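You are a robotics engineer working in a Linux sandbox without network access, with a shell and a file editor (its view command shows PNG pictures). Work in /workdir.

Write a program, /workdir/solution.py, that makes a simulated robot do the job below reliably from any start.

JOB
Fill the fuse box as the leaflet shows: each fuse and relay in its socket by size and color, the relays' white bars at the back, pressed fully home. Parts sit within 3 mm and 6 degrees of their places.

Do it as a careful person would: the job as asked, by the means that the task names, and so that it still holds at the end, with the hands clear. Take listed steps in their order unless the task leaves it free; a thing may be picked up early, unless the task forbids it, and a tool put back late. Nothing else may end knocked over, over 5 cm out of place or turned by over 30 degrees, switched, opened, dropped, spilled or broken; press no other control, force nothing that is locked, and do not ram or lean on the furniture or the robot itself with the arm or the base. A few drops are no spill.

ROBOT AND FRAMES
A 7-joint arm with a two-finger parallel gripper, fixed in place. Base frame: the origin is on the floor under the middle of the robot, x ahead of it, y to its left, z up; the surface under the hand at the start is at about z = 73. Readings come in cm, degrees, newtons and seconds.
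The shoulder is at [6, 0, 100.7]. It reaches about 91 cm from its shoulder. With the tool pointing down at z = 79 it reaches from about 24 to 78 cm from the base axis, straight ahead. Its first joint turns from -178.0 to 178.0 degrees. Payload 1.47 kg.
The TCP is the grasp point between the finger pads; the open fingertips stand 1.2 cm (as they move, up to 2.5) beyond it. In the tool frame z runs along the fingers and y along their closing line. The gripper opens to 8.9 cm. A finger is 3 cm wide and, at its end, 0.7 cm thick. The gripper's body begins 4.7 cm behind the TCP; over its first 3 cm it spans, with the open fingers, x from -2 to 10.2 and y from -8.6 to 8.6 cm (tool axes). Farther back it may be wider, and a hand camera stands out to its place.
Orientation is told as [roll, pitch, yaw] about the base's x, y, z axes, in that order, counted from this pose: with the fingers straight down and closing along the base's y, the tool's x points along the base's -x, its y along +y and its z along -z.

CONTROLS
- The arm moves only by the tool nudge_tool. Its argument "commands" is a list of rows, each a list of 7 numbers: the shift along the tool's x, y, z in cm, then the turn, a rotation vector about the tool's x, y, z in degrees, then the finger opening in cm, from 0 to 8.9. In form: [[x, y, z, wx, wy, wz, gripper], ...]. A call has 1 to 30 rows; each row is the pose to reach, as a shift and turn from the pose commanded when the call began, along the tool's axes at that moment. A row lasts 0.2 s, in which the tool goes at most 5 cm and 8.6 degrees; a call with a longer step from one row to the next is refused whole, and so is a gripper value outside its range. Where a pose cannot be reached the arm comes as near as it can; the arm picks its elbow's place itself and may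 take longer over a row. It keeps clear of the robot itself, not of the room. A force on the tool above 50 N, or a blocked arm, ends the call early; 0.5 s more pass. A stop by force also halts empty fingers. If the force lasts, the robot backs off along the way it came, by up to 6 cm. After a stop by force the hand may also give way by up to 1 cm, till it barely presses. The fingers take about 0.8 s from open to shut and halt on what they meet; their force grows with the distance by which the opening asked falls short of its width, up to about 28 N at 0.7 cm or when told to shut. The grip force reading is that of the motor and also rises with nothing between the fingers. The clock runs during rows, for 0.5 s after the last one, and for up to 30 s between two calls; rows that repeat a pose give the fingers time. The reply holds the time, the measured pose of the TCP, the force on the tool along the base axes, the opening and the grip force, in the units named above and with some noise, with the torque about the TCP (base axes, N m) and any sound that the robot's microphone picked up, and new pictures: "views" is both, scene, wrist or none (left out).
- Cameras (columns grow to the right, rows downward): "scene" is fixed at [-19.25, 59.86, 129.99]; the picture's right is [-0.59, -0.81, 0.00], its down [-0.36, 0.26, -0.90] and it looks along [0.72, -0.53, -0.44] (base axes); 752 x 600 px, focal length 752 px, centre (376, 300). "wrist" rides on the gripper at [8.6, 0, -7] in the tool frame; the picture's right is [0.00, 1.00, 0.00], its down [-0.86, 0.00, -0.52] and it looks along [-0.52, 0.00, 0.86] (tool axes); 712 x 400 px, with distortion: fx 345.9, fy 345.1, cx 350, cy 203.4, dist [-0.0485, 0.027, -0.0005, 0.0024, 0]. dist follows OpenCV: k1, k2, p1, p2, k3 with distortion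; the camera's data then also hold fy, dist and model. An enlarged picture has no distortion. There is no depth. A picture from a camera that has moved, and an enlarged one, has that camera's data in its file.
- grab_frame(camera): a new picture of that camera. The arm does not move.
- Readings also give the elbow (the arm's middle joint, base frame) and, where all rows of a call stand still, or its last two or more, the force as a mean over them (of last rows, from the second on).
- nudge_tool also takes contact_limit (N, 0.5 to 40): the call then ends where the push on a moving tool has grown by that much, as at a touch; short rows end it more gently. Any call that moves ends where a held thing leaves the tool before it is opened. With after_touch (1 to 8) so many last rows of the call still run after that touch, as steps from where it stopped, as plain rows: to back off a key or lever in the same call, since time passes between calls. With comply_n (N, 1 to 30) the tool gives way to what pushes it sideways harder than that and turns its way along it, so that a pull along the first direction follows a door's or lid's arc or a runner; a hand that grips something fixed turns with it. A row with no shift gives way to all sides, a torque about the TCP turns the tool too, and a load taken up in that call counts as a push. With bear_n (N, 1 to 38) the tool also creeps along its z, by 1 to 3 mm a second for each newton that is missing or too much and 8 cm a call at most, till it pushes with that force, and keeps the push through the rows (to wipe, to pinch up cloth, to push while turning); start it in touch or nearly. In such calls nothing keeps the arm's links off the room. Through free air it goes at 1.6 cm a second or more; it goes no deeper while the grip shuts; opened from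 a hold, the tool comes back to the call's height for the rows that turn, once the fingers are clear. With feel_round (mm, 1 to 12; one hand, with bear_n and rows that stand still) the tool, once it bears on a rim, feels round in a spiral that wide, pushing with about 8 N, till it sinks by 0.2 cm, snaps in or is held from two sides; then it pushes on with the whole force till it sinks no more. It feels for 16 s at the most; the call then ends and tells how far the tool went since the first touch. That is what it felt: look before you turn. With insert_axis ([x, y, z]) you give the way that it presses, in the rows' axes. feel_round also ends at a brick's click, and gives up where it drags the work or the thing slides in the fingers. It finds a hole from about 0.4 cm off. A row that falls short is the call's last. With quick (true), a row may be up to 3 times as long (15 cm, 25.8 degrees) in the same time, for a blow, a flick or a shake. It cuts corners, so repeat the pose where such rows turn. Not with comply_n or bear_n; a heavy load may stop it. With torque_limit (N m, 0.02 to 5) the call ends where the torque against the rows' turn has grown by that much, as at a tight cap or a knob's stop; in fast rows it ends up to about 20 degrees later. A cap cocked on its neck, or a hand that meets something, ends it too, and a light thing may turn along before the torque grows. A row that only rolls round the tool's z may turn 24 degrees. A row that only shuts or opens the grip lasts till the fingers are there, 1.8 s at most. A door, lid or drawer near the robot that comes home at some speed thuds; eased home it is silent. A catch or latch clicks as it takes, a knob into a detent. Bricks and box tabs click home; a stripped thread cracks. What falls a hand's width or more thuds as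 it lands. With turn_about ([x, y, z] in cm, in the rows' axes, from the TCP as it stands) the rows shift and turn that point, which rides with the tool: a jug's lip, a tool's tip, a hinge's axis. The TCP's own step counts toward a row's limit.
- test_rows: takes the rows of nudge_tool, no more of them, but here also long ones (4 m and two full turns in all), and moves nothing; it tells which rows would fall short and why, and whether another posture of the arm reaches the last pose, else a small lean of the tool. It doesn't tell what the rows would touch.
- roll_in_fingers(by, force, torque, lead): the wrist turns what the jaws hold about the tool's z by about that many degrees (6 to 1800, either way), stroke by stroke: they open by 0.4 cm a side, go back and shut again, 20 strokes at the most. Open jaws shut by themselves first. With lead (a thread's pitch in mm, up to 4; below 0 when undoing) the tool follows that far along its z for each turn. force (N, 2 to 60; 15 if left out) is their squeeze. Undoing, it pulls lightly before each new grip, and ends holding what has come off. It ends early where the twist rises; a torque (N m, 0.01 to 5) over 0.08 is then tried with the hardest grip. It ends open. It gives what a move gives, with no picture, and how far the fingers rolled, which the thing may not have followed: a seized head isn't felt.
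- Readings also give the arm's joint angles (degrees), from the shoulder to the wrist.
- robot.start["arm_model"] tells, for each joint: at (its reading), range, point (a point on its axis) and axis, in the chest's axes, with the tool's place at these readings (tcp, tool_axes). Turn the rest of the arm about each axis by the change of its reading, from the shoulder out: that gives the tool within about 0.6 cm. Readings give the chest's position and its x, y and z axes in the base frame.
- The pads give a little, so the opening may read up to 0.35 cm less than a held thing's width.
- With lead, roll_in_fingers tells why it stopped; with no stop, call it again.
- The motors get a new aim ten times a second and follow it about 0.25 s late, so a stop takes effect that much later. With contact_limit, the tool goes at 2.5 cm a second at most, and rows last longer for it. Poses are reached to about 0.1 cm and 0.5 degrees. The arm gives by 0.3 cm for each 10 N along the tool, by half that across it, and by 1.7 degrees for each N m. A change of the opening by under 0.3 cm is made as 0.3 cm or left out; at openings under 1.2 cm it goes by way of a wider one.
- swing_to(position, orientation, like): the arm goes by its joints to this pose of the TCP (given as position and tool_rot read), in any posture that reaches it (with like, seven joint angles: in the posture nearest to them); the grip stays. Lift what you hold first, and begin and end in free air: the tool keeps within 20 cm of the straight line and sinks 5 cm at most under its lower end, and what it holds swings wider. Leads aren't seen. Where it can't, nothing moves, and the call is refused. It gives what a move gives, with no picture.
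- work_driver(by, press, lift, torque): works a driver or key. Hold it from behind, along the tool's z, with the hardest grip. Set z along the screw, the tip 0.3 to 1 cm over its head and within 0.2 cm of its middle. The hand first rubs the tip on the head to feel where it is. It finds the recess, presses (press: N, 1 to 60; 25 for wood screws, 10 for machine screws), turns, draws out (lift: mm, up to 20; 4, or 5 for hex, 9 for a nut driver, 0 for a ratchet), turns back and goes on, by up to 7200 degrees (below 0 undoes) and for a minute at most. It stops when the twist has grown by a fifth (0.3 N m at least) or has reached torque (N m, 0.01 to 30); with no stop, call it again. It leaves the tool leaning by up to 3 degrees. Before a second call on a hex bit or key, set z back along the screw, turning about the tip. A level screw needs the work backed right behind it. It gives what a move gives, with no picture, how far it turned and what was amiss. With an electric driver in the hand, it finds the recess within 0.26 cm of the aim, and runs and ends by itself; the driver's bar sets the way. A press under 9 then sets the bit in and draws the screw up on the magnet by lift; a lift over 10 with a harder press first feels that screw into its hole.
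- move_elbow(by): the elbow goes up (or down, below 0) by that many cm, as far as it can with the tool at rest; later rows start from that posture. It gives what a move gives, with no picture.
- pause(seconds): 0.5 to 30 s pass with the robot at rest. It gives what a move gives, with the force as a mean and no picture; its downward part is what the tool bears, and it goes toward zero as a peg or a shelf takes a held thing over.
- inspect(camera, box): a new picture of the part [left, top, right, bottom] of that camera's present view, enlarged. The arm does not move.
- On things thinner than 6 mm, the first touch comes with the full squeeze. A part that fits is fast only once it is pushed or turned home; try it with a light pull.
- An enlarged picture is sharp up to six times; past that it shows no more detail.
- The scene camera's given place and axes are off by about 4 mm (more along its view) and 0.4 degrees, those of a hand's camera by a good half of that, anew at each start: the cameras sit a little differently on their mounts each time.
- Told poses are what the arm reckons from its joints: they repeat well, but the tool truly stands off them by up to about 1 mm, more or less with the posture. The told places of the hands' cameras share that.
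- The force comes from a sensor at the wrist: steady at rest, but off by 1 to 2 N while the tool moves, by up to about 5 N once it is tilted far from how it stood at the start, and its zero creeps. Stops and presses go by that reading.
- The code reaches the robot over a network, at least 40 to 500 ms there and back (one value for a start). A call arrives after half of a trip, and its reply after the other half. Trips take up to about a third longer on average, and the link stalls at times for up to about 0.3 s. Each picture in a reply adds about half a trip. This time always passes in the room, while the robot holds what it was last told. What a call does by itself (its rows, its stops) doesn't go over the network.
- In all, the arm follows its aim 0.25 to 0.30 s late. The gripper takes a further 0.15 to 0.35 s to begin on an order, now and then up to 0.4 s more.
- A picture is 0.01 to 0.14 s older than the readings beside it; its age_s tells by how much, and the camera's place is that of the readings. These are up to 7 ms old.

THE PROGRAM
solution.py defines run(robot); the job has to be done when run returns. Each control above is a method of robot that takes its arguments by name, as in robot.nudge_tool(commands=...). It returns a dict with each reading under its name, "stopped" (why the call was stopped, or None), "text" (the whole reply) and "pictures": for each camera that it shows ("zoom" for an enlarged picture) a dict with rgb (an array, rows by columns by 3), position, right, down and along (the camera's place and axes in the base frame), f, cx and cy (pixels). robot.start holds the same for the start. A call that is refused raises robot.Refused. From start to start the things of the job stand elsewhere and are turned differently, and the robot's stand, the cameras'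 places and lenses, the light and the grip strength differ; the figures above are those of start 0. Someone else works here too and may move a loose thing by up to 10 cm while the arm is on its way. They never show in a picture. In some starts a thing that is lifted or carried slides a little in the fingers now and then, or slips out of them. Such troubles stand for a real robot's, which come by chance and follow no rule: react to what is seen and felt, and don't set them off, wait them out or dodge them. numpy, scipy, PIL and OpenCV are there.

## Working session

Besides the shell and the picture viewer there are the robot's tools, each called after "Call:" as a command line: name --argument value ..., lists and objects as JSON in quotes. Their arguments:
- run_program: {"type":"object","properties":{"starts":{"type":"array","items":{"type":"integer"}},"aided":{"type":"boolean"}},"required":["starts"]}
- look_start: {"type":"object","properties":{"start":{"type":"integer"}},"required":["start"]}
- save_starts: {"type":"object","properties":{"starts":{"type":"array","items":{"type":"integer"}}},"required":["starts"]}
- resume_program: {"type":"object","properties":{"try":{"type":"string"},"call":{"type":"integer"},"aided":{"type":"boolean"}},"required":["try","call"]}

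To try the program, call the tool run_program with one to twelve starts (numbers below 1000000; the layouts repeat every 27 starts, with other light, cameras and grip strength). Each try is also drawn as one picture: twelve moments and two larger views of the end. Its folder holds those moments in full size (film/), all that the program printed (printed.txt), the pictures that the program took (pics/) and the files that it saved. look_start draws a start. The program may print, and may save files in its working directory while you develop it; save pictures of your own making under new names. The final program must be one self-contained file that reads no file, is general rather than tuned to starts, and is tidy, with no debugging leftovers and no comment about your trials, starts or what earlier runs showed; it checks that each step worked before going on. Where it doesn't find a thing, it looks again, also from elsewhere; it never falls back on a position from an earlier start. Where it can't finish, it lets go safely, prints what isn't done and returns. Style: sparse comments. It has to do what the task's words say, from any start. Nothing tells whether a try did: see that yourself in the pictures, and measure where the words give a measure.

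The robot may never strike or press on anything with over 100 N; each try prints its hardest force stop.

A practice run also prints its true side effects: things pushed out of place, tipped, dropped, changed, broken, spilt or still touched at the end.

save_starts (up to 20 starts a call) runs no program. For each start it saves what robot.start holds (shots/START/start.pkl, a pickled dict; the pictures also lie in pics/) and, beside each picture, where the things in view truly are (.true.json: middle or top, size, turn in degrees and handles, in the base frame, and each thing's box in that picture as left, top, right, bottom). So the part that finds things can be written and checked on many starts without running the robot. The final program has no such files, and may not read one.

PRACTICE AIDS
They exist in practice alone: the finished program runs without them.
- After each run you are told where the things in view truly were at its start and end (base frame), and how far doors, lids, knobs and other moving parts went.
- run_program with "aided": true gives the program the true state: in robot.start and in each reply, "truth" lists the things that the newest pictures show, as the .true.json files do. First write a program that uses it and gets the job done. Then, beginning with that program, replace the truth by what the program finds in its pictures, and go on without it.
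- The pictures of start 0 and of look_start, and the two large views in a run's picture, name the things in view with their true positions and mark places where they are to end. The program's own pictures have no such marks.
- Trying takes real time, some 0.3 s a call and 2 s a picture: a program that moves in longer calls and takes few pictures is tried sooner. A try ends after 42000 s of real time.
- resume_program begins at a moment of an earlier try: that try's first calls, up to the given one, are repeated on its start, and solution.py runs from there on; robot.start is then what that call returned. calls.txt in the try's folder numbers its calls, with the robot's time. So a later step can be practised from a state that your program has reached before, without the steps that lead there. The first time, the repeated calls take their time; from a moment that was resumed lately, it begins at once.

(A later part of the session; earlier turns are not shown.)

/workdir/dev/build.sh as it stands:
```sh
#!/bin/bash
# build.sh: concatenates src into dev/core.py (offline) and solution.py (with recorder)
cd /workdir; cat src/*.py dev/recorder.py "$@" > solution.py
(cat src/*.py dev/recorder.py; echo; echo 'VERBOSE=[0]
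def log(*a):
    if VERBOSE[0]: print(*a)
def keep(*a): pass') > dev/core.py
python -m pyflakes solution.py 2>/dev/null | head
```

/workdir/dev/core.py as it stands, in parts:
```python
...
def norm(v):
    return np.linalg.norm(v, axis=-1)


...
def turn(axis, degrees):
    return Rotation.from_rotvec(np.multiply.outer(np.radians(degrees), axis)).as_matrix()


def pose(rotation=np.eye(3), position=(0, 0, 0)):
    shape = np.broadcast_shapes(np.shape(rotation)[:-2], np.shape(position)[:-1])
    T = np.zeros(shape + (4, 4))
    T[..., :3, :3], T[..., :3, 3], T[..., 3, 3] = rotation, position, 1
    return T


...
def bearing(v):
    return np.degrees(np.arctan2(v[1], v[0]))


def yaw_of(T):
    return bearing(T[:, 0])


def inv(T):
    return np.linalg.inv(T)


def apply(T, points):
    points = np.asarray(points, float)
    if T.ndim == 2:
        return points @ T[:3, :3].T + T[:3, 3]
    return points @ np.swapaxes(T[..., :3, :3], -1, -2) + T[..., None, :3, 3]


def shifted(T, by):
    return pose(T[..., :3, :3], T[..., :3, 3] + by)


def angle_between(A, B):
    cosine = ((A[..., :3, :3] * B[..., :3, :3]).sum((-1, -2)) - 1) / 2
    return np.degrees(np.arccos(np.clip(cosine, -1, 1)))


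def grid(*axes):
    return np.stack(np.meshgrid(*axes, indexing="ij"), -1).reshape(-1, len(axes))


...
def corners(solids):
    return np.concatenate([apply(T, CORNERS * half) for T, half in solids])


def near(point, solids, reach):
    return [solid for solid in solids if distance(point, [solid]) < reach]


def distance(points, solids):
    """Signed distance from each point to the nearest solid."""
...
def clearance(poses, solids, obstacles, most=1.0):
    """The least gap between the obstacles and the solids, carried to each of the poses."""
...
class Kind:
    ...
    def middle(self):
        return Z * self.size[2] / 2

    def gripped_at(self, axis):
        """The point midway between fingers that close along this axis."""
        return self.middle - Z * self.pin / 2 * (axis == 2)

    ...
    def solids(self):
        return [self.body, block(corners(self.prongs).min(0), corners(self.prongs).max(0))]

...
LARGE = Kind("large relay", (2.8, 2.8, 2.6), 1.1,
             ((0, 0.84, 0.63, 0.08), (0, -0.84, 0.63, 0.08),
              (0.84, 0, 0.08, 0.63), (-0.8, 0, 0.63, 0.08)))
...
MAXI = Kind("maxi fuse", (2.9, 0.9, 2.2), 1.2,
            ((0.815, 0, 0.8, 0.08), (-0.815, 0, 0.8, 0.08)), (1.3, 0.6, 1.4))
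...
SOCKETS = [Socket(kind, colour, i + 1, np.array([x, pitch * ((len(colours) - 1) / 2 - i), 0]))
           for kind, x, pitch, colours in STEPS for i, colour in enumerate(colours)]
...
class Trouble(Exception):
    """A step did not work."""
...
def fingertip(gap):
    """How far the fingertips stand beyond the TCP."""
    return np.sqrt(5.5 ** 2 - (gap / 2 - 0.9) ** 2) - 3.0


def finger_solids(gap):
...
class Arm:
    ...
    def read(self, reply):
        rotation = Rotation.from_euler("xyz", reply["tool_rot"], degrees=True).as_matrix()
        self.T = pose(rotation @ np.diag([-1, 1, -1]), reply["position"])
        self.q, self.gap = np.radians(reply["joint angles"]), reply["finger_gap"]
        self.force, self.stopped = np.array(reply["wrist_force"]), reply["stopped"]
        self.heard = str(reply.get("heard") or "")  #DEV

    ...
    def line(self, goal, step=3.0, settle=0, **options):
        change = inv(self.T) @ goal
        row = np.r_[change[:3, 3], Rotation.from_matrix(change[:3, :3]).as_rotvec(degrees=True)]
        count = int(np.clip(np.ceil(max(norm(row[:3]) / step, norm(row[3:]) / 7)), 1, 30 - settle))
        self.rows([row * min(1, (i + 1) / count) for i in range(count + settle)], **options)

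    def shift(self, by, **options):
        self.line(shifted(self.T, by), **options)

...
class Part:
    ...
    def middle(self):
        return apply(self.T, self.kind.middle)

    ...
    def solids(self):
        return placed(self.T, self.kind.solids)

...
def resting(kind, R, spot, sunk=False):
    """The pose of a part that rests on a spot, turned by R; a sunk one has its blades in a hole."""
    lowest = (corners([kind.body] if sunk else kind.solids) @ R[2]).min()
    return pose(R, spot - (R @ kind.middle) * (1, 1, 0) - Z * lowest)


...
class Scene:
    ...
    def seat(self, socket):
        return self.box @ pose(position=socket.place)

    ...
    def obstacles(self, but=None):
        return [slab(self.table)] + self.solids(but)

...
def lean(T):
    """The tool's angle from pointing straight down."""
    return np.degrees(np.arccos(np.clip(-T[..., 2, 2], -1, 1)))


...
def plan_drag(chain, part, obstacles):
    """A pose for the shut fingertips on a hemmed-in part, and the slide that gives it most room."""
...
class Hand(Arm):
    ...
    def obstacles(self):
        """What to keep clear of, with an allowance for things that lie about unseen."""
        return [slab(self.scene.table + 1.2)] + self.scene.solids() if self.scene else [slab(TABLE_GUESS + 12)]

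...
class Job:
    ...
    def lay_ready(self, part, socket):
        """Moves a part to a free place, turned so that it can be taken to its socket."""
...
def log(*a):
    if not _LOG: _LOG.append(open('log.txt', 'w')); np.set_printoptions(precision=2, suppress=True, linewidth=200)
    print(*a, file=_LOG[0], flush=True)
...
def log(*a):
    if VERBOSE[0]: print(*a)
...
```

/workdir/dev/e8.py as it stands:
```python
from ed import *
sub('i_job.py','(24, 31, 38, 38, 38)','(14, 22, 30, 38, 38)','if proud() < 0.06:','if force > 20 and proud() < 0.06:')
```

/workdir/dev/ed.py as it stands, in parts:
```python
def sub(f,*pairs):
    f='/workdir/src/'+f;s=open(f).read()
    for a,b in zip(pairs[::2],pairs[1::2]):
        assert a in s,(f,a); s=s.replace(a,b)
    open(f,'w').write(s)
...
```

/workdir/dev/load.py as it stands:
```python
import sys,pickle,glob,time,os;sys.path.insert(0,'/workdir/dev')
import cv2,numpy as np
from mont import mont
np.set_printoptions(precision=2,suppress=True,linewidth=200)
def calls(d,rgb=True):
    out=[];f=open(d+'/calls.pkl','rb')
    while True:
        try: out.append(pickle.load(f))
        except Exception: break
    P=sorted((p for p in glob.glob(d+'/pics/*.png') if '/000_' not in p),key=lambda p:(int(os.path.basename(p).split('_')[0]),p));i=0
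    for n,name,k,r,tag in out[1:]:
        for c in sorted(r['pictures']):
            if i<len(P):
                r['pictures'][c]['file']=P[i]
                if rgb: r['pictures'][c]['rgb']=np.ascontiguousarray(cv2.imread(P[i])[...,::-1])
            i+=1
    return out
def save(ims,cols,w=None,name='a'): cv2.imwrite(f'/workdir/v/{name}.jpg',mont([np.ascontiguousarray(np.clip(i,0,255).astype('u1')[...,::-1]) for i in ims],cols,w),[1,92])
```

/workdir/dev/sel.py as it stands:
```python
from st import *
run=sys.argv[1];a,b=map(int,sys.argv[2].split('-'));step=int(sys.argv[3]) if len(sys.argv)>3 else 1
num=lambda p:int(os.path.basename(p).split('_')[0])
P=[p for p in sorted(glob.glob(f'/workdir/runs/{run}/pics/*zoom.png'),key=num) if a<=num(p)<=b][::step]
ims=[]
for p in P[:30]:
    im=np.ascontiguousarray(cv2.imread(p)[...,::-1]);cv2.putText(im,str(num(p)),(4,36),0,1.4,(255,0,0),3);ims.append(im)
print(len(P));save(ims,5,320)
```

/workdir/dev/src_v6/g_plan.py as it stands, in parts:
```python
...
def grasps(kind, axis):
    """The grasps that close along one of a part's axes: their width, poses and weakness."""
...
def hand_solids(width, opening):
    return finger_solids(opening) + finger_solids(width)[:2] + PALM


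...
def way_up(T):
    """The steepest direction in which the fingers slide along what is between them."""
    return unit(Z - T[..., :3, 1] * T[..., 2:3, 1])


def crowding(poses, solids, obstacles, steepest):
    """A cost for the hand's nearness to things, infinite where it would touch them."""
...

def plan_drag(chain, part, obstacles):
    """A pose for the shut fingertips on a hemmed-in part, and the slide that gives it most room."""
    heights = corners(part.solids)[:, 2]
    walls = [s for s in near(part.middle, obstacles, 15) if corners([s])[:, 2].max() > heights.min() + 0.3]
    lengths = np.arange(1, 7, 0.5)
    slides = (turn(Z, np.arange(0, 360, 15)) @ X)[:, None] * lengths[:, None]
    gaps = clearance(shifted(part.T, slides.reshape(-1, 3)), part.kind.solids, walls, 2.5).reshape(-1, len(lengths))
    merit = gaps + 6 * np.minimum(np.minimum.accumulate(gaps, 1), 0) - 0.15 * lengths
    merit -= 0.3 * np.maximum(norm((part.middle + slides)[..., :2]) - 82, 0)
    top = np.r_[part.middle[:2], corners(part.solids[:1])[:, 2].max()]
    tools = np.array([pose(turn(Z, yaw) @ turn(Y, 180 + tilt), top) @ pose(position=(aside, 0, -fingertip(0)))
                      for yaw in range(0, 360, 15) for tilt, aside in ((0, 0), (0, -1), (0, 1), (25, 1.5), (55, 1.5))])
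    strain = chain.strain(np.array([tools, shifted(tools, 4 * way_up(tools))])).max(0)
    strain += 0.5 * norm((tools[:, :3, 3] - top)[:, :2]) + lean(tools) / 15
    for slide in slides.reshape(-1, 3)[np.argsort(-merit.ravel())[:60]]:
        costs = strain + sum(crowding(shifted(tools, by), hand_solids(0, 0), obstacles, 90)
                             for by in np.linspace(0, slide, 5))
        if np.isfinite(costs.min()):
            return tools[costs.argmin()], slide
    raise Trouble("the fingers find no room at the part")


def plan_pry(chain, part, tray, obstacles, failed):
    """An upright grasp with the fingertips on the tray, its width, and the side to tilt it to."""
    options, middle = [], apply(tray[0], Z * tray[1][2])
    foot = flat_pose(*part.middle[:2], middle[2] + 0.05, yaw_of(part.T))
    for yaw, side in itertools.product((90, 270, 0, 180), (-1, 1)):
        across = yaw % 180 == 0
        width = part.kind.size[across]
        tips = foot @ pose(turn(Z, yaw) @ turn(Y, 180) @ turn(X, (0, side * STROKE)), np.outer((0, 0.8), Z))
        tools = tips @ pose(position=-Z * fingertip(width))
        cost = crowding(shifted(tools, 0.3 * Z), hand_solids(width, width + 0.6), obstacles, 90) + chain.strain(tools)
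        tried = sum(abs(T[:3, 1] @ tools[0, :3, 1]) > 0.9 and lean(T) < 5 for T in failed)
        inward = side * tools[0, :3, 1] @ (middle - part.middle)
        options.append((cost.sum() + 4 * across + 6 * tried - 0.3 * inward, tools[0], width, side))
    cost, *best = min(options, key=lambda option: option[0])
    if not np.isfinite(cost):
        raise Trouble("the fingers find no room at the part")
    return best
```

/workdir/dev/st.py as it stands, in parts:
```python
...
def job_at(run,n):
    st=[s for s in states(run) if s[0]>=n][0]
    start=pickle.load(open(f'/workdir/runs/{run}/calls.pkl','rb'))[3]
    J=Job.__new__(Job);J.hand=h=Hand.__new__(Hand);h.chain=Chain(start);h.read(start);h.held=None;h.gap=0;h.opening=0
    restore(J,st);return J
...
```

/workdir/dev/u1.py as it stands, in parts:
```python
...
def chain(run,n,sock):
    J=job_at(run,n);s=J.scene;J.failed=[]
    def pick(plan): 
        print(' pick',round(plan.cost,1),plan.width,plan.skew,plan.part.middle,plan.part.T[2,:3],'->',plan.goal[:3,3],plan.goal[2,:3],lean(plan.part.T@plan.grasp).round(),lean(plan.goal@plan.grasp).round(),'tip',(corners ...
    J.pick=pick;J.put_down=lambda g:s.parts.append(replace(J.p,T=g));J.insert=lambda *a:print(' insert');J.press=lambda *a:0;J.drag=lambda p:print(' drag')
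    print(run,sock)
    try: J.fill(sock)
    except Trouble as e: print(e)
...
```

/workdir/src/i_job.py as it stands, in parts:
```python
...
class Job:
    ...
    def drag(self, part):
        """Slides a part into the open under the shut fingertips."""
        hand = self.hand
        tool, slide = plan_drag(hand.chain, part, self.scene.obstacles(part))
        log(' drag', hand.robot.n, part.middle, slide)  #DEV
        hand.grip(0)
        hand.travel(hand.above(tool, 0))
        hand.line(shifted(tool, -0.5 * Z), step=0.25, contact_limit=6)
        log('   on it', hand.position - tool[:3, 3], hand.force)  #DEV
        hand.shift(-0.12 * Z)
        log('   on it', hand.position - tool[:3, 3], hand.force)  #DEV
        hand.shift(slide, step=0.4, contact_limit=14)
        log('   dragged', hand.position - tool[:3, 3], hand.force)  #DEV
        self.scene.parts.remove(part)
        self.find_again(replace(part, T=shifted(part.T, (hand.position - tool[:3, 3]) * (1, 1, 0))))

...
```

View /workdir/v/a.jpg

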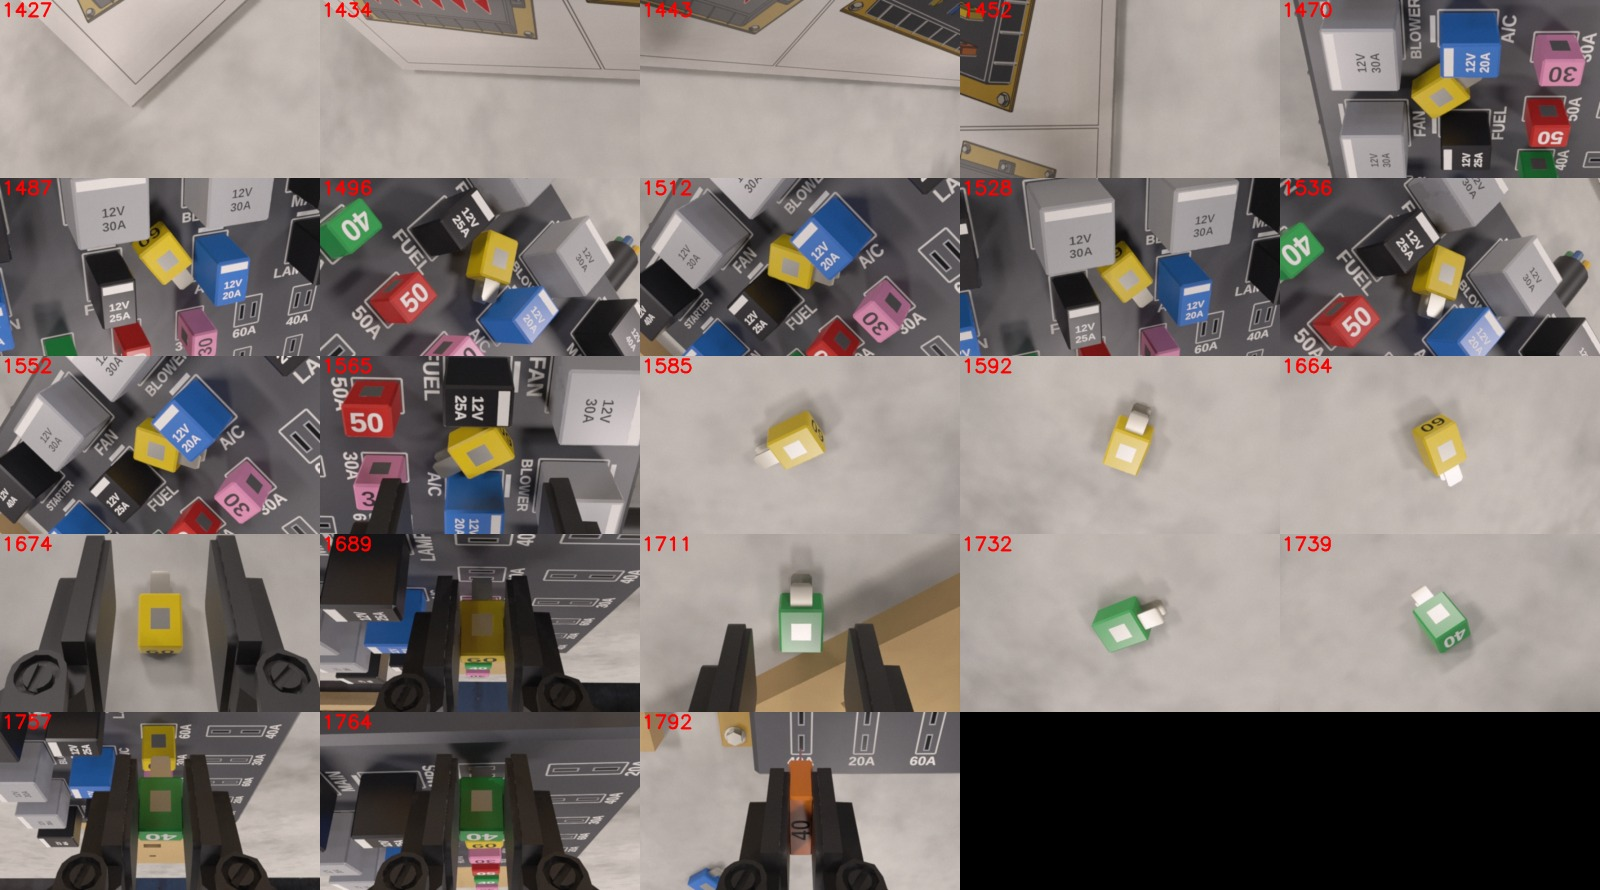

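```bash
cd /workdir/dev; cat stuck1.py; grep -h -A4 '^ drag' ../runs/02[5-9]*/log.txt ../runs/03*/log.txt | grep -v REFUSED | cut -c1-130 | head -60
```

```text
import base64, zlib
def _work3(self):
    restore(self, _pk.loads(zlib.decompress(base64.b64decode(b'eJztnWlYE9cax9kCgl5ZbEGtNFosRStUrJTVngFk0QBRAooLQiCJYQnEsCiCggKiNmLFqBVcAKnUhU3ZFOVERIpFFtG6F0GxFlwGFFncuAOK97ZByNzwPPfL+X3gYWbevOefc35z5gsPE6O0qyBRrh8D2gOhdlAYjx9h5OUbLGAb8cICQ/2YAgEzQiQc4yVg+wYHhYQKwnxDRTtFQkp/pUioEsR6V7JTRJOLF9nK+4gSRK4iA5o8TYmmtEnEVRRSWKERfHbfhxQ4ZqItm99dVxTKW4lcXFzm9xL0/6DJhYp8ttjGhFVpWHb34mCZHrZjjRMHyr1n+pXdIaW6C7D358FA3cB1q6xHCs+ulHw4HqC3HxycyM/T+96Fgf3z+t9pAyIiBleBS+n7PlyVv38bdSJfpoaiD6cHB4w1f5R7CTM+jPfiLgtOoblhru/Ow4G6get7gHazxerqj+brP8BcpcrnKTIYKqLXF3YPdjzBYU/lxh27p+V9mMJOWvFp6wnO2PvzYKBu4PpDfpJ+10FL8cciVvj0KJ06IV3EofJ9bImPPFu84q6Y/tElHpdzItFur5XE+P9LPrZEQOfYdcTRGKFCmPF/axo1mKY2seuGHgSBQCAQCAQCgUAg/v/0/pMYKT6kLvGpIXk9WI9ocj2GaygvQ7vBvrRs/RpHuF/3CPd7O8L9BplA2fqJR9SXwRYEyNSvTaIfVaZ+kgtM8h77B5J3iIpM/SSFUZSpXy8SEMjUDwmIBCQFEhAJSAokIBKQFEhAqkz9kIBIQFIgAZGApEACIgFJgQREApICCUiVqR8SEAlICiQgEpAUSEAkICmQgEhAUiABqTL1QwIiAUmBBEQCkgIJiAQkBRIQCUgKJCBVpn5IQCSgjP2oMvWTFFo2ASWFlk1ASaFlE3DE/yJaop+MAsaMsIBiJKBM/ZCASEBSIAGRgKRAAiIBSYEERAKSAgmIBCQFEhAJSAokIFWmfkhAJCApkIBIQFIgAZGApEACIgFJgQSkytQPCYgEJAUSEAlICiQgEpAUSEAkICmQgFSZ+iEBkYCkkBRQNmEkBZRtgSUFlG1BBvmXsGCE+8l0hwz2P3CjR7ifLKvysX4foJLrN8j6IhAIBAKBQCAQCAQCgUAgEAgEAoFAkGfwN80rvnuPO2f2f97jztUY5C3utmM6nurb1lVOsZ0YNtl28F7K8f3vrJ8582xFstmLYoCL09pbvLKgdsCk80l19eB43IQFV91LoYXKT6MWCsqhuv1y7I1BVf875mnyniID4VhfpiBU4MdayZ7MCQthiyTHUKIpbeofJSbT74RzrwkOzTmm5xV+94Xr2H+kxIBLMP3a2Gl3hI7Yq2NyDvnEsbe447j9TTYIti8d9coEB7drGdj5/TZYy6wrnCY1T+gSZc9+1osD6tkcSn2OH9Rxq3x0yM8VG3o22/pTCxUFbJYoQcS1HSpp4uM5mixLb5D/9VcLr/fiUGn0ZR2dmWtAdrD1GPpJOlby5nxGG5Gg12lq2HVfb7Dop6UnPU75A26GscNn31pjRfVK4jeX/WFmbtSSudPWgNFid/s6oj5uPG/uvFwpkyrx/YICiKhCVR5zjd/w0xs8iin/nAjbsblxCu1PDjj0Ke86K4EJa6nLEzweOWFqE7V+NMI5sEve41hf3eUS/DdVc29QqfG7gJFlji0dF00ti2TC7q3xLjvtvEG9sqV2FxE6i86iOOVJG9onMIzdF3p0IFNASCFgBzIjhoztkPnyzVlimKLit47RX/pCg0Qj5Xljo+FmanwKpYiOdXB2LjFJ8wVG1hoxp4k6e/oS3biGaJB/PW+b3G4rLObsqUkdL9eDq9Yr6fT2aDg90HVOHFGn0sTQvCV17JUCdsSwWsjJ+5XlMQWwDFhfaSVmMOWqWemFrUaAwYt1E2MLsRXZ8bHNxNDWUdFmjj4CKJoQPGO8EQv+YKL2sHm2NWbD3edsNZMFbj2+4XZaxxDMr4gU9RD1mfz43S3SakEhorKDhs3KGFVuXMFPBHcPhwt93uJwg7Eae0/nVnjjXFfx0ydO2Hh+R5YyMXba20KLAkYicC/LvgNSVgFD5YBOl4ZvMeOy7TlPq/lwDv3khrk6P0Cn6mN3viPqVcu5zWeypcyqHMEOD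Axe3e9DCI8ZGCiFDxvDXZKPjMYBa7zqlrV5PsCpxrW2W7kW6upnqTmHO2AvLJ8sWqBSCzgWPRWfvoiHqsZF8YZEffGqwvviObMxTskm+GqOOUxLMJffSCzS1pO3evnBm6D34cgd3QJpJ9knkOkbMOwkv+iMCzE5eg/86HWT8dVZf/j54lxj7bct8N7WPY631y7Akk1GO7x+0wJXNub5BCwVgFmtT/c6Hr0HtZIiq0vsZmKHm2nTCvPDQeeM1Iq7xOQu05i2WFimCBOWHRPzpNzRuIFESs+hUnrO7uH4H2HCWTq5a9mU+1D37hd62SUtwD99/bySdQxM9UtxnqnO98CXQf05lzg/99HEVj/KfWA8VeWGupM5ZsfNfPiSmEmOzc/ttaOXAXzMTzZG+GI43V83LHavlCnXESnDh0qZJTrQca64FYTlinn1JyNhTVX9tozkJlD9LNPiN10G1nAudez95Ca4ujTcsDA2CC6e8EmVmKhvMpFPKA3CsG9qU6b+spYHFZt5UeeItJNMGA+/exUJ5700vRkv5boPn7JTlxdkG/s7mPLQ3SZ5lxc4Aqa4LdR7CmNnbQbcBwsxgwCPVOIYHO+ltUz5jQ09cl7VzCDqPb9Srvb1mC12Mu9KtOOtgGnb7XM6iJTPnutYJs3iQL51Q3nBKilTLiNSug2V8kyztr3mtWwwobxpk1o7DqMofuUe3QLYGCjyWeXijLGuv2jVbcdB5QL6+dar2SB2mkWHc6Q30LA0twi/ZSI2UvGy5LsvhzSbikeioBDYWbPF9gHh5yn/i8yNJ6RMGTpcSqbaX1zv+XlQvjXbXesJDsJbPyvynLQeJDw2U3DfOR9L/1NNdcYTHHYWaTQkOuTBX4q16lkr1sDtl6auWZk0SxwYsu16lkM4vBYduro3JxrWxGwxTSdS9nTJT/9Uyu10+JTJB9qVDt7OgQUx+hepbThYm3pafgFwhOt5S4836jpjh/mjTkxsw2Euza1lBVHnGpFx5Tu+L2A0dH8/84CluOENuKSo7As277LrrVJ1BrO9D8T3bfo9k5s1YQ6Je3zIlJsax7V44TjQ2mcszHXKBdtPVbVTHeng1s9Z5xO587G4bbnaz51y4YwW0yR7ou4UJck6yTEUzI4ySKvzMhNn/+pj3nRvLszu/iX9wrpQeEszxa1vxe9pPrPZI+2jSTlYwAxa2ff4Hzps/sEdBZzwHLDvpse6DcTU8bQem3alLQfxDS8pIbR52MZeg7w4Yqrpl23VuERdpUdb/BJ7ORgBx7tttbcWhyVMLNmv8glMPzZZX3ffcmCi1VL1mgi7XTvENK9IyiktHG7bnOIRc/RaCB+6V+elvExthYIbzH+JS5tAXYVmjdVhe+yttoK639RVsAuo775DnDdf7n7rQWoreO3ntrDZzE5cKLAvukPc4vQ3lQdszy4AegvH/BXluxpePVxfMC2ZxIY0ZErnfG+4S9cHujD+bL7dg8O5Z3Zfxi8eAtS/Js05nOCKyXd8vuzgxlD4o+M3CouqDgG54nE3L/TgIMouQtn8qoO49V68qJFI6WJIyf4mzhucTzXSc78RCv0qDSfpS5uSNdy26b6Xey39/lP4vD7jiWPjBlgWmjQfz68DhdQkD70jrlhG25J8vKAOdpYL6stqIsGiSwG3U4n6pVSrJ0cTrMWmAYZ0IRYJ5t43/jWaSJt35tdHhdob4Zef7wefhJDYNod8nMe1UuiRl2pABmfDy9c9X4OcXWZ1ruo42H/0C5ML6m7YmSWln9kSx7f1a2+0u/Hh+CYWk3WpBlpfnjB6X5GVeC3DPi7OMRhcNJvoiBM+6vhHVeOTGBDbNS8zStrHuWuCiO1J/Gb0b3yHmU0='))))
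    for socket in SOCKETS:
        if socket.colour == 'orange':
            self.failed = []
            for _ in range(4):
                if socket not in self.scene.filled: self.attempt(self.fill, socket)
Job.work = _work3
 drag 897 [ 66.09 -22.92  73.94] [-0.75 -1.3   0.  ]
   on it [ 0.04 -0.03 -0.  ] [1.1 0.5 0. ]
   on it [ 0.05 -0.04 -0.  ] [0.7 0.5 1.5]
   dragged [-0.65 -1.25  0.01] [2.3 0.3 2.1]
  seen [ 65.44 -24.17  73.94] 3 yellow maxi fuse [ 65.31 -24.23  73.85] [0.3  0.95 0.  ] 0.94 46
--
 drag 1480 [56.02 17.08 74.19] [-1.77  1.77  0.  ]
   on it [0.04 0.05 0.01] [ 0.3 -1.   0.1]
   on it [0.06 0.05 0.  ] [ 0.  -1.   2.1]
   dragged [-1.68  1.72  0.  ] [ 1.2 -1.7  3.9]
  seen [54.34 18.8  74.19] 3 yellow cartridge fuse [54.13 18.78 74.16] [ 0.01  1.   -0.  ] 0.9 34
--
 drag 874 [ 66.08 -22.92  73.99] [-0.75 -1.3   0.  ]
   on it [ 0.08 -0.03 -0.04] [-0.5 -1.6 -0.9]
   on it [ 0.01  0.01 -0.04] [ 0.  -1.9  0.5]
   dragged [-0.76 -1.29 -0.03] [ 0.5 -1.5  1.2]
  seen [ 65.32 -24.21  73.99] 3 yellow maxi fuse [ 65.25 -24.22  73.9 ] [ 0.31  0.95 -0.  ] 0.9 46
--
 drag 1115 [ 66.08 -22.93  73.92] [-0.75 -1.3   0.  ]
   on it [ 0.1  -0.05 -0.02] [-0.4 -0.1 -0.2]
   on it [-0.01 -0.03 -0.01] [ 0.1 -0.2  1.1]
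   dragged [-0.65 -1.23  0.  ] [0.5 0.3 2.2]
  seen [ 65.43 -24.16  73.92] 3 yellow maxi fuse [ 65.31 -24.21  73.82] [ 0.29  0.96 -0.  ] 0.94 46
```

```bash
cd /workdir/dev
cat > drop.py <<'E'
from st import *
import collections
seed,N=int(sys.argv[1]),int(sys.argv[2]);only=list(map(int,sys.argv[3:]))
J=job_at('035_start199',0);sc=J.scene;sc.parts=[];J.failed=[]
class Done(Exception): pass
def pick(plan): raise Done(plan)
J.pick=pick
def case(i):
    r=np.random.default_rng(i)
    while True:
        k=r.integers(3,20);s=SOCKETS[k]
        sc.filled={o:Part(o.kind,sc.seat(o),1,1,o.colour) for o in SOCKETS[:k]};sc.parts=[]
        R=turn(Z,r.uniform(0,360))@[turn(X,90),turn(X,-90),turn(Y,90),turn(Y,-90),turn(X,180)][r.choice(5,p={MAXI:(.48,.48,.01,.01,.02),LARGE:(.2,)*5}.get(s.kind,(.33,.33,.13,.13,.08)))]
        xy=s.place[:2]+r.normal(0,4,2)
        if abs(xy[0])>8.8 or abs(xy[1])>10.8: continue
        p=Part(s.kind,resting(s.kind,R,apply(sc.box,(*xy,0))),1,1,s.colour)
        g=clearance(p.T[None],s.kind.solids,[q.solids[0] for q in sc.filled.values()])[0]
        if 0<g<0.8: return s,p,r
def drag(part):
    global n
    n+=1;t=time.time()
    tool,slide=plan_drag(J.hand.chain,part,sc.obstacles(part))
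    T=shifted(part.T,slide) if np.ndim(slide)==1 else slide@inv(tool)@part.T
    if only: print('  drag',(apply(T,part.kind.middle)-part.middle)[:2],angle_between(T,part.T).round(),'lean',lean(tool).round(),'%.1fs'%(time.time()-t))
    m=apply(T,part.kind.middle);R=turn(Z,r.normal(0,3));T=pose(R,m-R@m+r.normal(0,0.06,3)*(1,1,0))@T
    walls=[q.solids[0] for q in sc.filled.values()]
    tw=Rotation.from_matrix(T[:3,:3]@part.T[:3,:3].T).as_rotvec(degrees=True)[2];m0=part.middle;d=apply(T,part.kind.middle)-m0;T0=part.T
    for f in np.linspace(0,1,41):
        R=turn(Z,tw*f);U=pose(R,m0-R@m0+d*f)@T0
        if clearance(U[None],part.kind.solids,walls)[0]<-0.1: break
        part.T=U
    if (np.abs(apply(inv(sc.box),part.middle)[:2])>(9.1,10.9)).any(): raise Done('fell')
J.drag=drag
out=collections.Counter()
for i in only or range(seed,seed+N):
    s,p,r=case(i);sc.parts=[p];n=0;res='stuck';t=time.time();m=apply(inv(sc.box),p.middle)
    try:
        while n<8: J.lay_ready(p,s)
    except Done as d: res='fell' if d.args[0]=='fell' else 'ok'
    except Trouble as e: res='noroom'
    out[res,n]+=1
    if res!='ok' or n>1: print(i,s,m,p.T[2,:3],res,n,'%.0fs'%(time.time()-t),flush=True)
print(sorted(out.items()))
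E
export OMP_NUM_THREADS=1 OPENBLAS_NUM_THREADS=1; (timeout 550 python drop.py 0 60 > /tmp/d0.txt 2>&1 &  timeout 550 python drop.py 60 60 > /tmp/d1.txt 2>&1; wait); cat /tmp/d0.txt /tmp/d1.txt
```

```text
8 cartridge fuse 5 (yellow) [1.64 0.92 0.65] [0. 1. 0.] stuck 8 54s
33 cartridge fuse 3 (red) [1.46 4.73 0.85] [1. 0. 0.] ok 2 17s
56 maxi fuse 2 (yellow) [ 2.32 -0.25  0.45] [ 0. -1.  0.] stuck 8 33s
[(('ok', 0), 55), (('ok', 1), 2), (('ok', 2), 1), (('stuck', 8), 2)]
69 cartridge fuse 6 (green) [ 1.04 -5.66  0.85] [-1.  0.  0.] stuck 8 47s
74 cartridge fuse 4 (pink) [0.68 4.23 0.85] [1. 0. 0.] stuck 8 48s
97 cartridge fuse 5 (yellow) [ 1.5  -0.43  0.65] [0. 1. 0.] stuck 8 38s
[(('ok', 0), 53), (('ok', 1), 4), (('stuck', 8), 3)]
```

```bash
cd /workdir; cp -r src dev/src_v7; cd dev; python - <<'E'
from ed import sub
s=open('/workdir/src/g_plan.py').read()
a=s.index('def plan_drag');b=s.index('def plan_pry')
s=s[:a]+'''def finger_room(part, moves, obstacles):
    """How much room upright fingers find on both sides of a part, after each of the moves."""
    room = 0
    for axis, aside in itertools.product(np.flatnonzero(np.abs(part.T[2, :2]) < 0.7), np.linspace(-1.4, 1.4, 5)):
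        opening = part.kind.size[axis] + 0.6
        tips = pose(turn(Z, bearing(part.T[:, axis]) + 90) @ turn(Y, 180), part.middle)
        tools = moves @ tips @ pose(position=(aside, 0, -fingertip(opening)))
        room = np.maximum(room, clearance(tools, finger_solids(opening), obstacles, 0.5))
    return room


def plan_drag(chain, part, obstacles):
    """The first and last pose of the shut fingertips that slide a hemmed-in part to where it has most room."""
    heights = corners(part.solids)[:, 2]
    walls = [s for s in near(part.middle, obstacles, 15) if corners([s])[:, 2].max() > heights.min() + 0.3]
    ways, lengths, twists = grid(np.arange(0, 360, 15), np.arange(0.5, 7, 0.5), np.arange(-45, 46, 15)).T
    slides = turn(Z, ways) @ X * lengths[:, None]
    moves = np.array([pose(turn(Z, share * twists), part.middle + share * slides) @ pose(position=-part.middle)
                      for share in np.linspace(0, 1, 7)])
    gaps = np.array([clearance(move @ part.T, part.kind.solids, walls, 2.5) for move in moves[1:]])
    merit = gaps[-1] + 5 * finger_room(part, moves[-1], walls) + 20 * np.minimum(gaps.min(0), 0)
    merit -= 0.15 * lengths + 0.005 * np.abs(twists) + 0.3 * np.maximum(norm((part.middle + slides)[:, :2]) - 82, 0)
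    top = np.r_[part.middle[:2], corners(part.solids[:1])[:, 2].max()]
    tools = np.array([pose(turn(Z, yaw) @ turn(Y, 180 + tilt), top) @ pose(position=(aside, 0, -fingertip(0)))
                      for yaw in range(0, 360, 15) for tilt, aside in ((0, 0), (0, -1), (0, 1), (25, 1.5), (55, 1.5))])
    strain = chain.strain(np.array([tools, shifted(tools, 4 * way_up(tools))])).max(0)
    strain += 0.5 * norm((tools[:, :3, 3] - top)[:, :2]) + lean(tools) / 15
    for i in np.argsort(-merit)[:150]:
        paths = moves[:, i, None] @ tools
        costs = strain + crowding(paths.reshape(-1, 4, 4), hand_solids(0, 0), obstacles, 90).reshape(7, -1).sum(0)
        if np.isfinite(costs.min()):
            return paths[[0, -1], costs.argmin()]
    raise Trouble("the fingers find no room at the part")


'''+s[b:]
open('/workdir/src/g_plan.py','w').write(s)
sub('i_job.py','''        tool, slide = plan_drag(hand.chain, part, self.scene.obstacles(part))
        log(' drag', hand.robot.n, part.middle, slide)  #DEV
''','''        tool, end = plan_drag(hand.chain, part, self.scene.obstacles(part))
        log(' drag', hand.robot.n, part.middle, apply(end @ inv(tool), part.middle) - part.middle, yaw_of(end @ inv(tool)), lean(tool), [bearing(part.T[:, i]).round() for i in range(3)])  #DEV
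''','''        hand.shift(slide, step=0.4, contact_limit=14)
''','''        start = hand.T
        hand.line(end @ inv(tool) @ start, step=0.4, contact_limit=14)
''','''replace(part, T=shifted(part.T, (hand.position - tool[:3, 3]) * (1, 1, 0)))''','''replace(part, T=hand.T @ inv(start) @ part.T)''')
E
./build.sh; export OMP_NUM_THREADS=1 OPENBLAS_NUM_THREADS=1; timeout 500 python drop.py 0 0 8 33 56 69 74 97
```

```text
  drag [ 0.35 -0.35] 15.0 lean 0.0 5.6s
  drag [ 0.  -0.5] 15.0 lean 0.0 0.7s
  drag [-6.5  0. ] 15.0 lean 25.0 0.4s
8 cartridge fuse 5 (yellow) [1.64 0.92 0.65] [0. 1. 0.] ok 3 29s
  drag [ 0.43 -0.25] 0.0 lean 25.0 0.4s
  drag [-0.43  0.25] 0.0 lean 0.0 0.6s
  drag [-0.5  0. ] 0.0 lean 0.0 0.5s
  drag [-0.5  0. ] 0.0 lean 0.0 0.4s
  drag [ 0.5 -0. ] 15.0 lean 0.0 0.6s
  drag [-0.48 -0.13] 0.0 lean 0.0 0.4s
  drag [0.5 0. ] 0.0 lean 0.0 0.4s
  drag [-0.5  0. ] 0.0 lean 0.0 0.4s
  drag [0.48 0.13] 15.0 lean 0.0 0.3s
56 maxi fuse 2 (yellow) [ 2.32 -0.25  0.45] [ 0. -1.  0.] stuck 8 37s
  drag [ 0.97 -0.26] 15.0 lean 25.0 0.3s
  drag [1.73 1.  ] 30.0 lean 25.0 0.6s
  drag [6.5 0. ] 0.0 lean 25.0 0.5s
74 cartridge fuse 4 (pink) [0.68 4.23 0.85] [1. 0. 0.] ok 2 15s
  drag [0.25 0.43] 30.0 lean 0.0 0.5s
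  drag [-6.  0.] 0.0 lean 25.0 0.4s
97 cartridge fuse 5 (yellow) [ 1.5  -0.43  0.65] [0. 1. 0.] ok 2 13s
[(('ok', 1), 2), (('ok', 2), 2), (('ok', 3), 1), (('stuck', 8), 1)]
```

```bash
cd /workdir/dev; python - <<'E'
from ed import sub
sub('g_plan.py','''np.abs(part.T[2, :2]) < 0.7), np.linspace(-1.4, 1.4, 5)):
        opening = part.kind.size[axis] + 0.6
        tips = pose(turn(Z, bearing(part.T[:, axis]) + 90) @ turn(Y, 180), part.middle)
''','''np.abs(part.T[2, :3]) < 0.7), np.linspace(-1.4, 1.4, 5)):
        opening = grasps(part.kind, axis)[0] + 0.6
        tips = pose(turn(Z, bearing(part.T[:, axis]) + 90) @ turn(Y, 180), apply(part.T, part.kind.gripped_at(axis)))
''')
E
./build.sh; sed -i 's/xy=s.place\[:2\]+r.normal(0,4,2)/xy=s.place[:2]+r.normal(0,4,2) if i<1000 else r.uniform((-5,-9),(7,9))/' drop.py; export OMP_NUM_THREADS=1 OPENBLAS_NUM_THREADS=1; (timeout 560 python drop.py 1000 50 > /tmp/d0.txt 2>&1 &  timeout 560 python drop.py 1060 50 > /tmp/d1.txt 2>&1; wait); cat /tmp/d0.txt /tmp/d1.txt
```

```text
1005 cartridge fuse 6 (green) [ 3.01 -0.07  0.65] [0. 1. 0.] ok 2 12s
1007 cartridge fuse 6 (green) [ 0.06 -4.4   0.65] [ 0. -1.  0.] ok 2 20s
1018 cartridge fuse 6 (green) [ 2.19 -0.28  0.65] [0. 1. 0.] ok 2 16s
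1020 cartridge fuse 3 (red) [6.1  5.68 1.05] [ 0.  0. -1.] fell 1 8s
1040 cartridge fuse 1 (pink) [6.16 0.12 1.05] [ 0.  0. -1.] fell 1 5s
1043 cartridge fuse 5 (yellow) [3.87 2.87 1.05] [ 0.  0. -1.] noroom 1 12s
[(('fell', 1), 2), (('noroom', 1), 1), (('ok', 0), 36), (('ok', 1), 8), (('ok', 2), 3)]
1065 maxi fuse 5 (orange) [4.33 0.25 1.1 ] [ 0.  0. -1.] noroom 2 27s
1105 cartridge fuse 2 (green) [5.4  0.09 0.85] [1. 0. 0.] fell 1 5s
1108 cartridge fuse 3 (red) [3.78 0.67 0.65] [0. 1. 0.] stuck 8 43s
1109 cartridge fuse 3 (red) [4.38 5.39 0.85] [1. 0. 0.] fell 1 6s
[(('fell', 1), 2), (('noroom', 2), 1), (('ok', 0), 43), (('ok', 1), 3), (('stuck', 8), 1)]
```

```bash
cd /workdir/dev; python - <<'E'
from ed import sub
sub('g_plan.py','''    merit -= 0.15 * lengths + 0.005 * np.abs(twists) + 0.3 * np.maximum(norm((part.middle + slides)[:, :2]) - 82, 0)
''','''    under = np.r_[part.middle[:2], heights.min() - 1.5] + slides
    too_far, over_edge = np.maximum([norm(under[:, :2]) - 82, distance(under, obstacles) + 1], 0)
    merit -= 0.15 * lengths + 0.005 * np.abs(twists) + 0.3 * too_far + 5 * over_edge
''')
E
./build.sh; export OMP_NUM_THREADS=1 OPENBLAS_NUM_THREADS=1; (timeout 560 python drop.py 0 0 1020 1040 1043 56 > /tmp/d0.txt 2>&1 &  timeout 560 python drop.py 0 0 1065 1105 1108 1109 > /tmp/d1.txt 2>&1; wait); cat /tmp/d0.txt /tmp/d1.txt
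```

```text
  drag [ 1.93 -0.52] 0.0 lean 55.0 0.4s
  drag [-6.5  0. ] 45.0 lean 0.0 0.6s
1043 cartridge fuse 5 (yellow) [3.87 2.87 1.05] [ 0.  0. -1.] noroom 1 11s
  drag [-0.43  0.25] 0.0 lean 0.0 0.4s
  drag [-0.5  0. ] 0.0 lean 0.0 0.4s
  drag [-0.5  0. ] 0.0 lean 0.0 0.4s
  drag [ 0.5 -0. ] 15.0 lean 0.0 0.4s
  drag [-0.48 -0.13] 0.0 lean 0.0 0.5s
  drag [0.5 0. ] 0.0 lean 0.0 0.4s
  drag [-0.5  0. ] 0.0 lean 0.0 0.4s
  drag [0.48 0.13] 15.0 lean 0.0 0.4s
56 maxi fuse 2 (yellow) [ 2.32 -0.25  0.45] [ 0. -1.  0.] stuck 8 33s
[(('noroom', 1), 1), (('ok', 1), 2), (('stuck', 8), 1)]
  drag [-0.39  1.45] 45.0 lean 55.0 0.6s
1065 maxi fuse 5 (orange) [4.33 0.25 1.1 ] [ 0.  0. -1.] noroom 2 23s
  drag [-5.5 -0. ] 15.0 lean 25.0 0.4s
  drag [-0.  -0.5] 0.0 lean 55.0 0.4s
  drag [-6.28 -1.68] 0.0 lean 55.0 0.4s
  drag [-5.8  -1.55] 0.0 lean 55.0 0.5s
  drag [-5.8  -1.55] 0.0 lean 55.0 0.5s
  drag [-5.8  -1.55] 0.0 lean 55.0 0.4s
  drag [-5.8  -1.55] 0.0 lean 55.0 0.5s
  drag [-5.8  -1.55] 0.0 lean 55.0 0.5s
  drag [-5.8  -1.55] 0.0 lean 55.0 0.5s
1108 cartridge fuse 3 (red) [3.78 0.67 0.65] [0. 1. 0.] stuck 8 33s
  drag [4. 0.] 0.0 lean 25.0 0.3s
[(('noroom', 2), 1), (('ok', 1), 2), (('stuck', 8), 1)]
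```

```bash
cd /workdir/dev; python - <<'E'
from ed import sub
sub('g_plan.py','''for move in moves[1:]])
    merit = gaps[-1] + 5 * finger_room(part, moves[-1], walls) + 20 * np.minimum(gaps.min(0), 0)
''','''for move in moves])
    passable = np.flatnonzero(gaps.min(0) > min(gaps[0, 0], 0) - 0.2)
    merit = gaps[-1] + 5 * finger_room(part, moves[-1], walls) + 10 * np.minimum(gaps[1:].min(0), 0)
''','''    for i in np.argsort(-merit)[:150]:
        paths = moves[:, i, None] @ tools
        costs = strain + crowding(paths.reshape(-1, 4, 4), hand_solids(0, 0), obstacles, 90).reshape(7, -1).sum(0)
        if np.isfinite(costs.min()):
''','''    usable = np.isfinite(strain + crowding(tools, hand_solids(0, 0), obstacles, 90))
    for i in passable[np.argsort(-merit[passable])[:500]]:
        paths = moves[:, i, None] @ tools[usable]
        costs = crowding(paths.reshape(-1, 4, 4), hand_solids(0, 0), obstacles, 90)
        costs = costs.reshape(paths.shape[:2]).sum(0) + strain[usable]
        if np.isfinite(costs).any():
''')
E
./build.sh; export OMP_NUM_THREADS=1 OPENBLAS_NUM_THREADS=1; (timeout 560 python drop.py 0 0 8 33 56 69 74 97 1005 1007 1018 > /tmp/d0.txt 2>&1 &  timeout 560 python drop.py 0 0 1020 1040 1043 1065 1105 1108 1109 > /tmp/d1.txt 2>&1; wait); cat /tmp/d0.txt /tmp/d1.txt | sed 's/  drag//' | paste -sd'|'
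```

```text
 [ 0.35 -0.35] 15.0 lean 0.0 1.8s| [ 0.  -0.5] 15.0 lean 0.0 0.5s| [-6.5  0. ] 15.0 lean 25.0 0.6s|8 cartridge fuse 5 (yellow) [1.64 0.92 0.65] [0. 1. 0.] ok 3 20s| [ 0.43 -0.25] 0.0 lean 25.0 0.6s| [-0.43  0.25] 0.0 lean 0.0 0.6s| [-0.5  0. ] 0.0 lean 0.0 0.6s| [-0.5  0. ] 0.0 lean 0.0 0.6s| [ 0.5 -0. ] 15.0 lean 0.0 0.7s| [-0.48 -0.13] 0.0 lean 0.0 0.8s| [0.5 0. ] 0.0 lean 0.0 0.5s| [-0.5  0. ] 0.0 lean 0.0 0.4s| [0.48 0.13] 15.0 lean 0.0 0.7s|56 maxi fuse 2 (yellow) [ 2.32 -0.25  0.45] [ 0. -1.  0.] stuck 8 40s| [-1.25  2.17] 15.0 lean 55.0 0.4s| [-0.71 -0.71] 45.0 lean 25.0 0.7s| [-0.13  0.48] 30.0 lean 25.0 0.4s| [-6.5  0. ] 0.0 lean 25.0 0.5s|97 cartridge fuse 5 (yellow) [ 1.5  -0.43  0.65] [0. 1. 0.] ok 2 11s| [ 0.35 -0.35] 0.0 lean 0.0 0.5s| [-0.97 -0.26] 30.0 lean 55.0 0.5s|1005 cartridge fuse 6 (green) [ 3.01 -0.07  0.65] [0. 1. 0.] ok 2 11s| [ 0. -1.] 30.0 lean 55.0 0.7s| [ 0.43 -0.25] 45.0 lean 55.0 1.4s|1007 cartridge fuse 6 (green) [ 0.06 -4.4   0.65] [ 0. -1.  0.] ok 2 17s| [-0.97  0.26] 30.0 lean 0.0 0.6s| [-6.5  0. ] 15.0 lean 25.0 0.4s|1018 cartridge fuse 6 (green) [ 2.19 -0.28  0.65] [0. 1. 0.] ok 2 12s|[(('ok', 1), 3), (('ok', 2), 4), (('ok', 3), 1), (('stuck', 8), 1)]| [ 1.93 -0.52] 0.0 lean 55.0 0.4s| [-6.5  0. ] 45.0 lean 0.0 0.4s|1043 cartridge fuse 5 (yellow) [3.87 2.87 1.05] [ 0.  0. -1.] noroom 1 7s| [-0.39  1.45] 45.0 lean 55.0 0.8s|1065 maxi fuse 5 (orange) [4.33 0.25 1.1 ] [ 0.  0. -1.] noroom 2 18s| [-5.5 -0. ] 15.0 lean 25.0 0.4s| [-0.  -0.5] 0.0 lean 55.0 0.4s| [-6.28 -1.68] 0.0 lean 55.0 0.4s| [-5.8  -1.55] 0.0 lean 55.0 0.6s| [-5.8  -1.55] 0.0 lean 55.0 0.5s| [-5.8  -1.55] 0.0 lean 55.0 0.7s| [-5.8  -1.55] 0.0 lean 55.0 0.6s| [-5.8  -1.55] 0.0 lean 55.0 0.6s| [-5.8  -1.55] 0.0 lean 55.0 0.7s|1108 cartridge fuse 3 (red) [3.78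 0.67 0.65] [0. 1. 0.] stuck 8 35s| [4. 0.] 0.0 lean 25.0 0.6s|[(('noroom', 1), 1), (('noroom', 2), 1), (('ok', 1), 4), (('stuck', 8), 1)]
```

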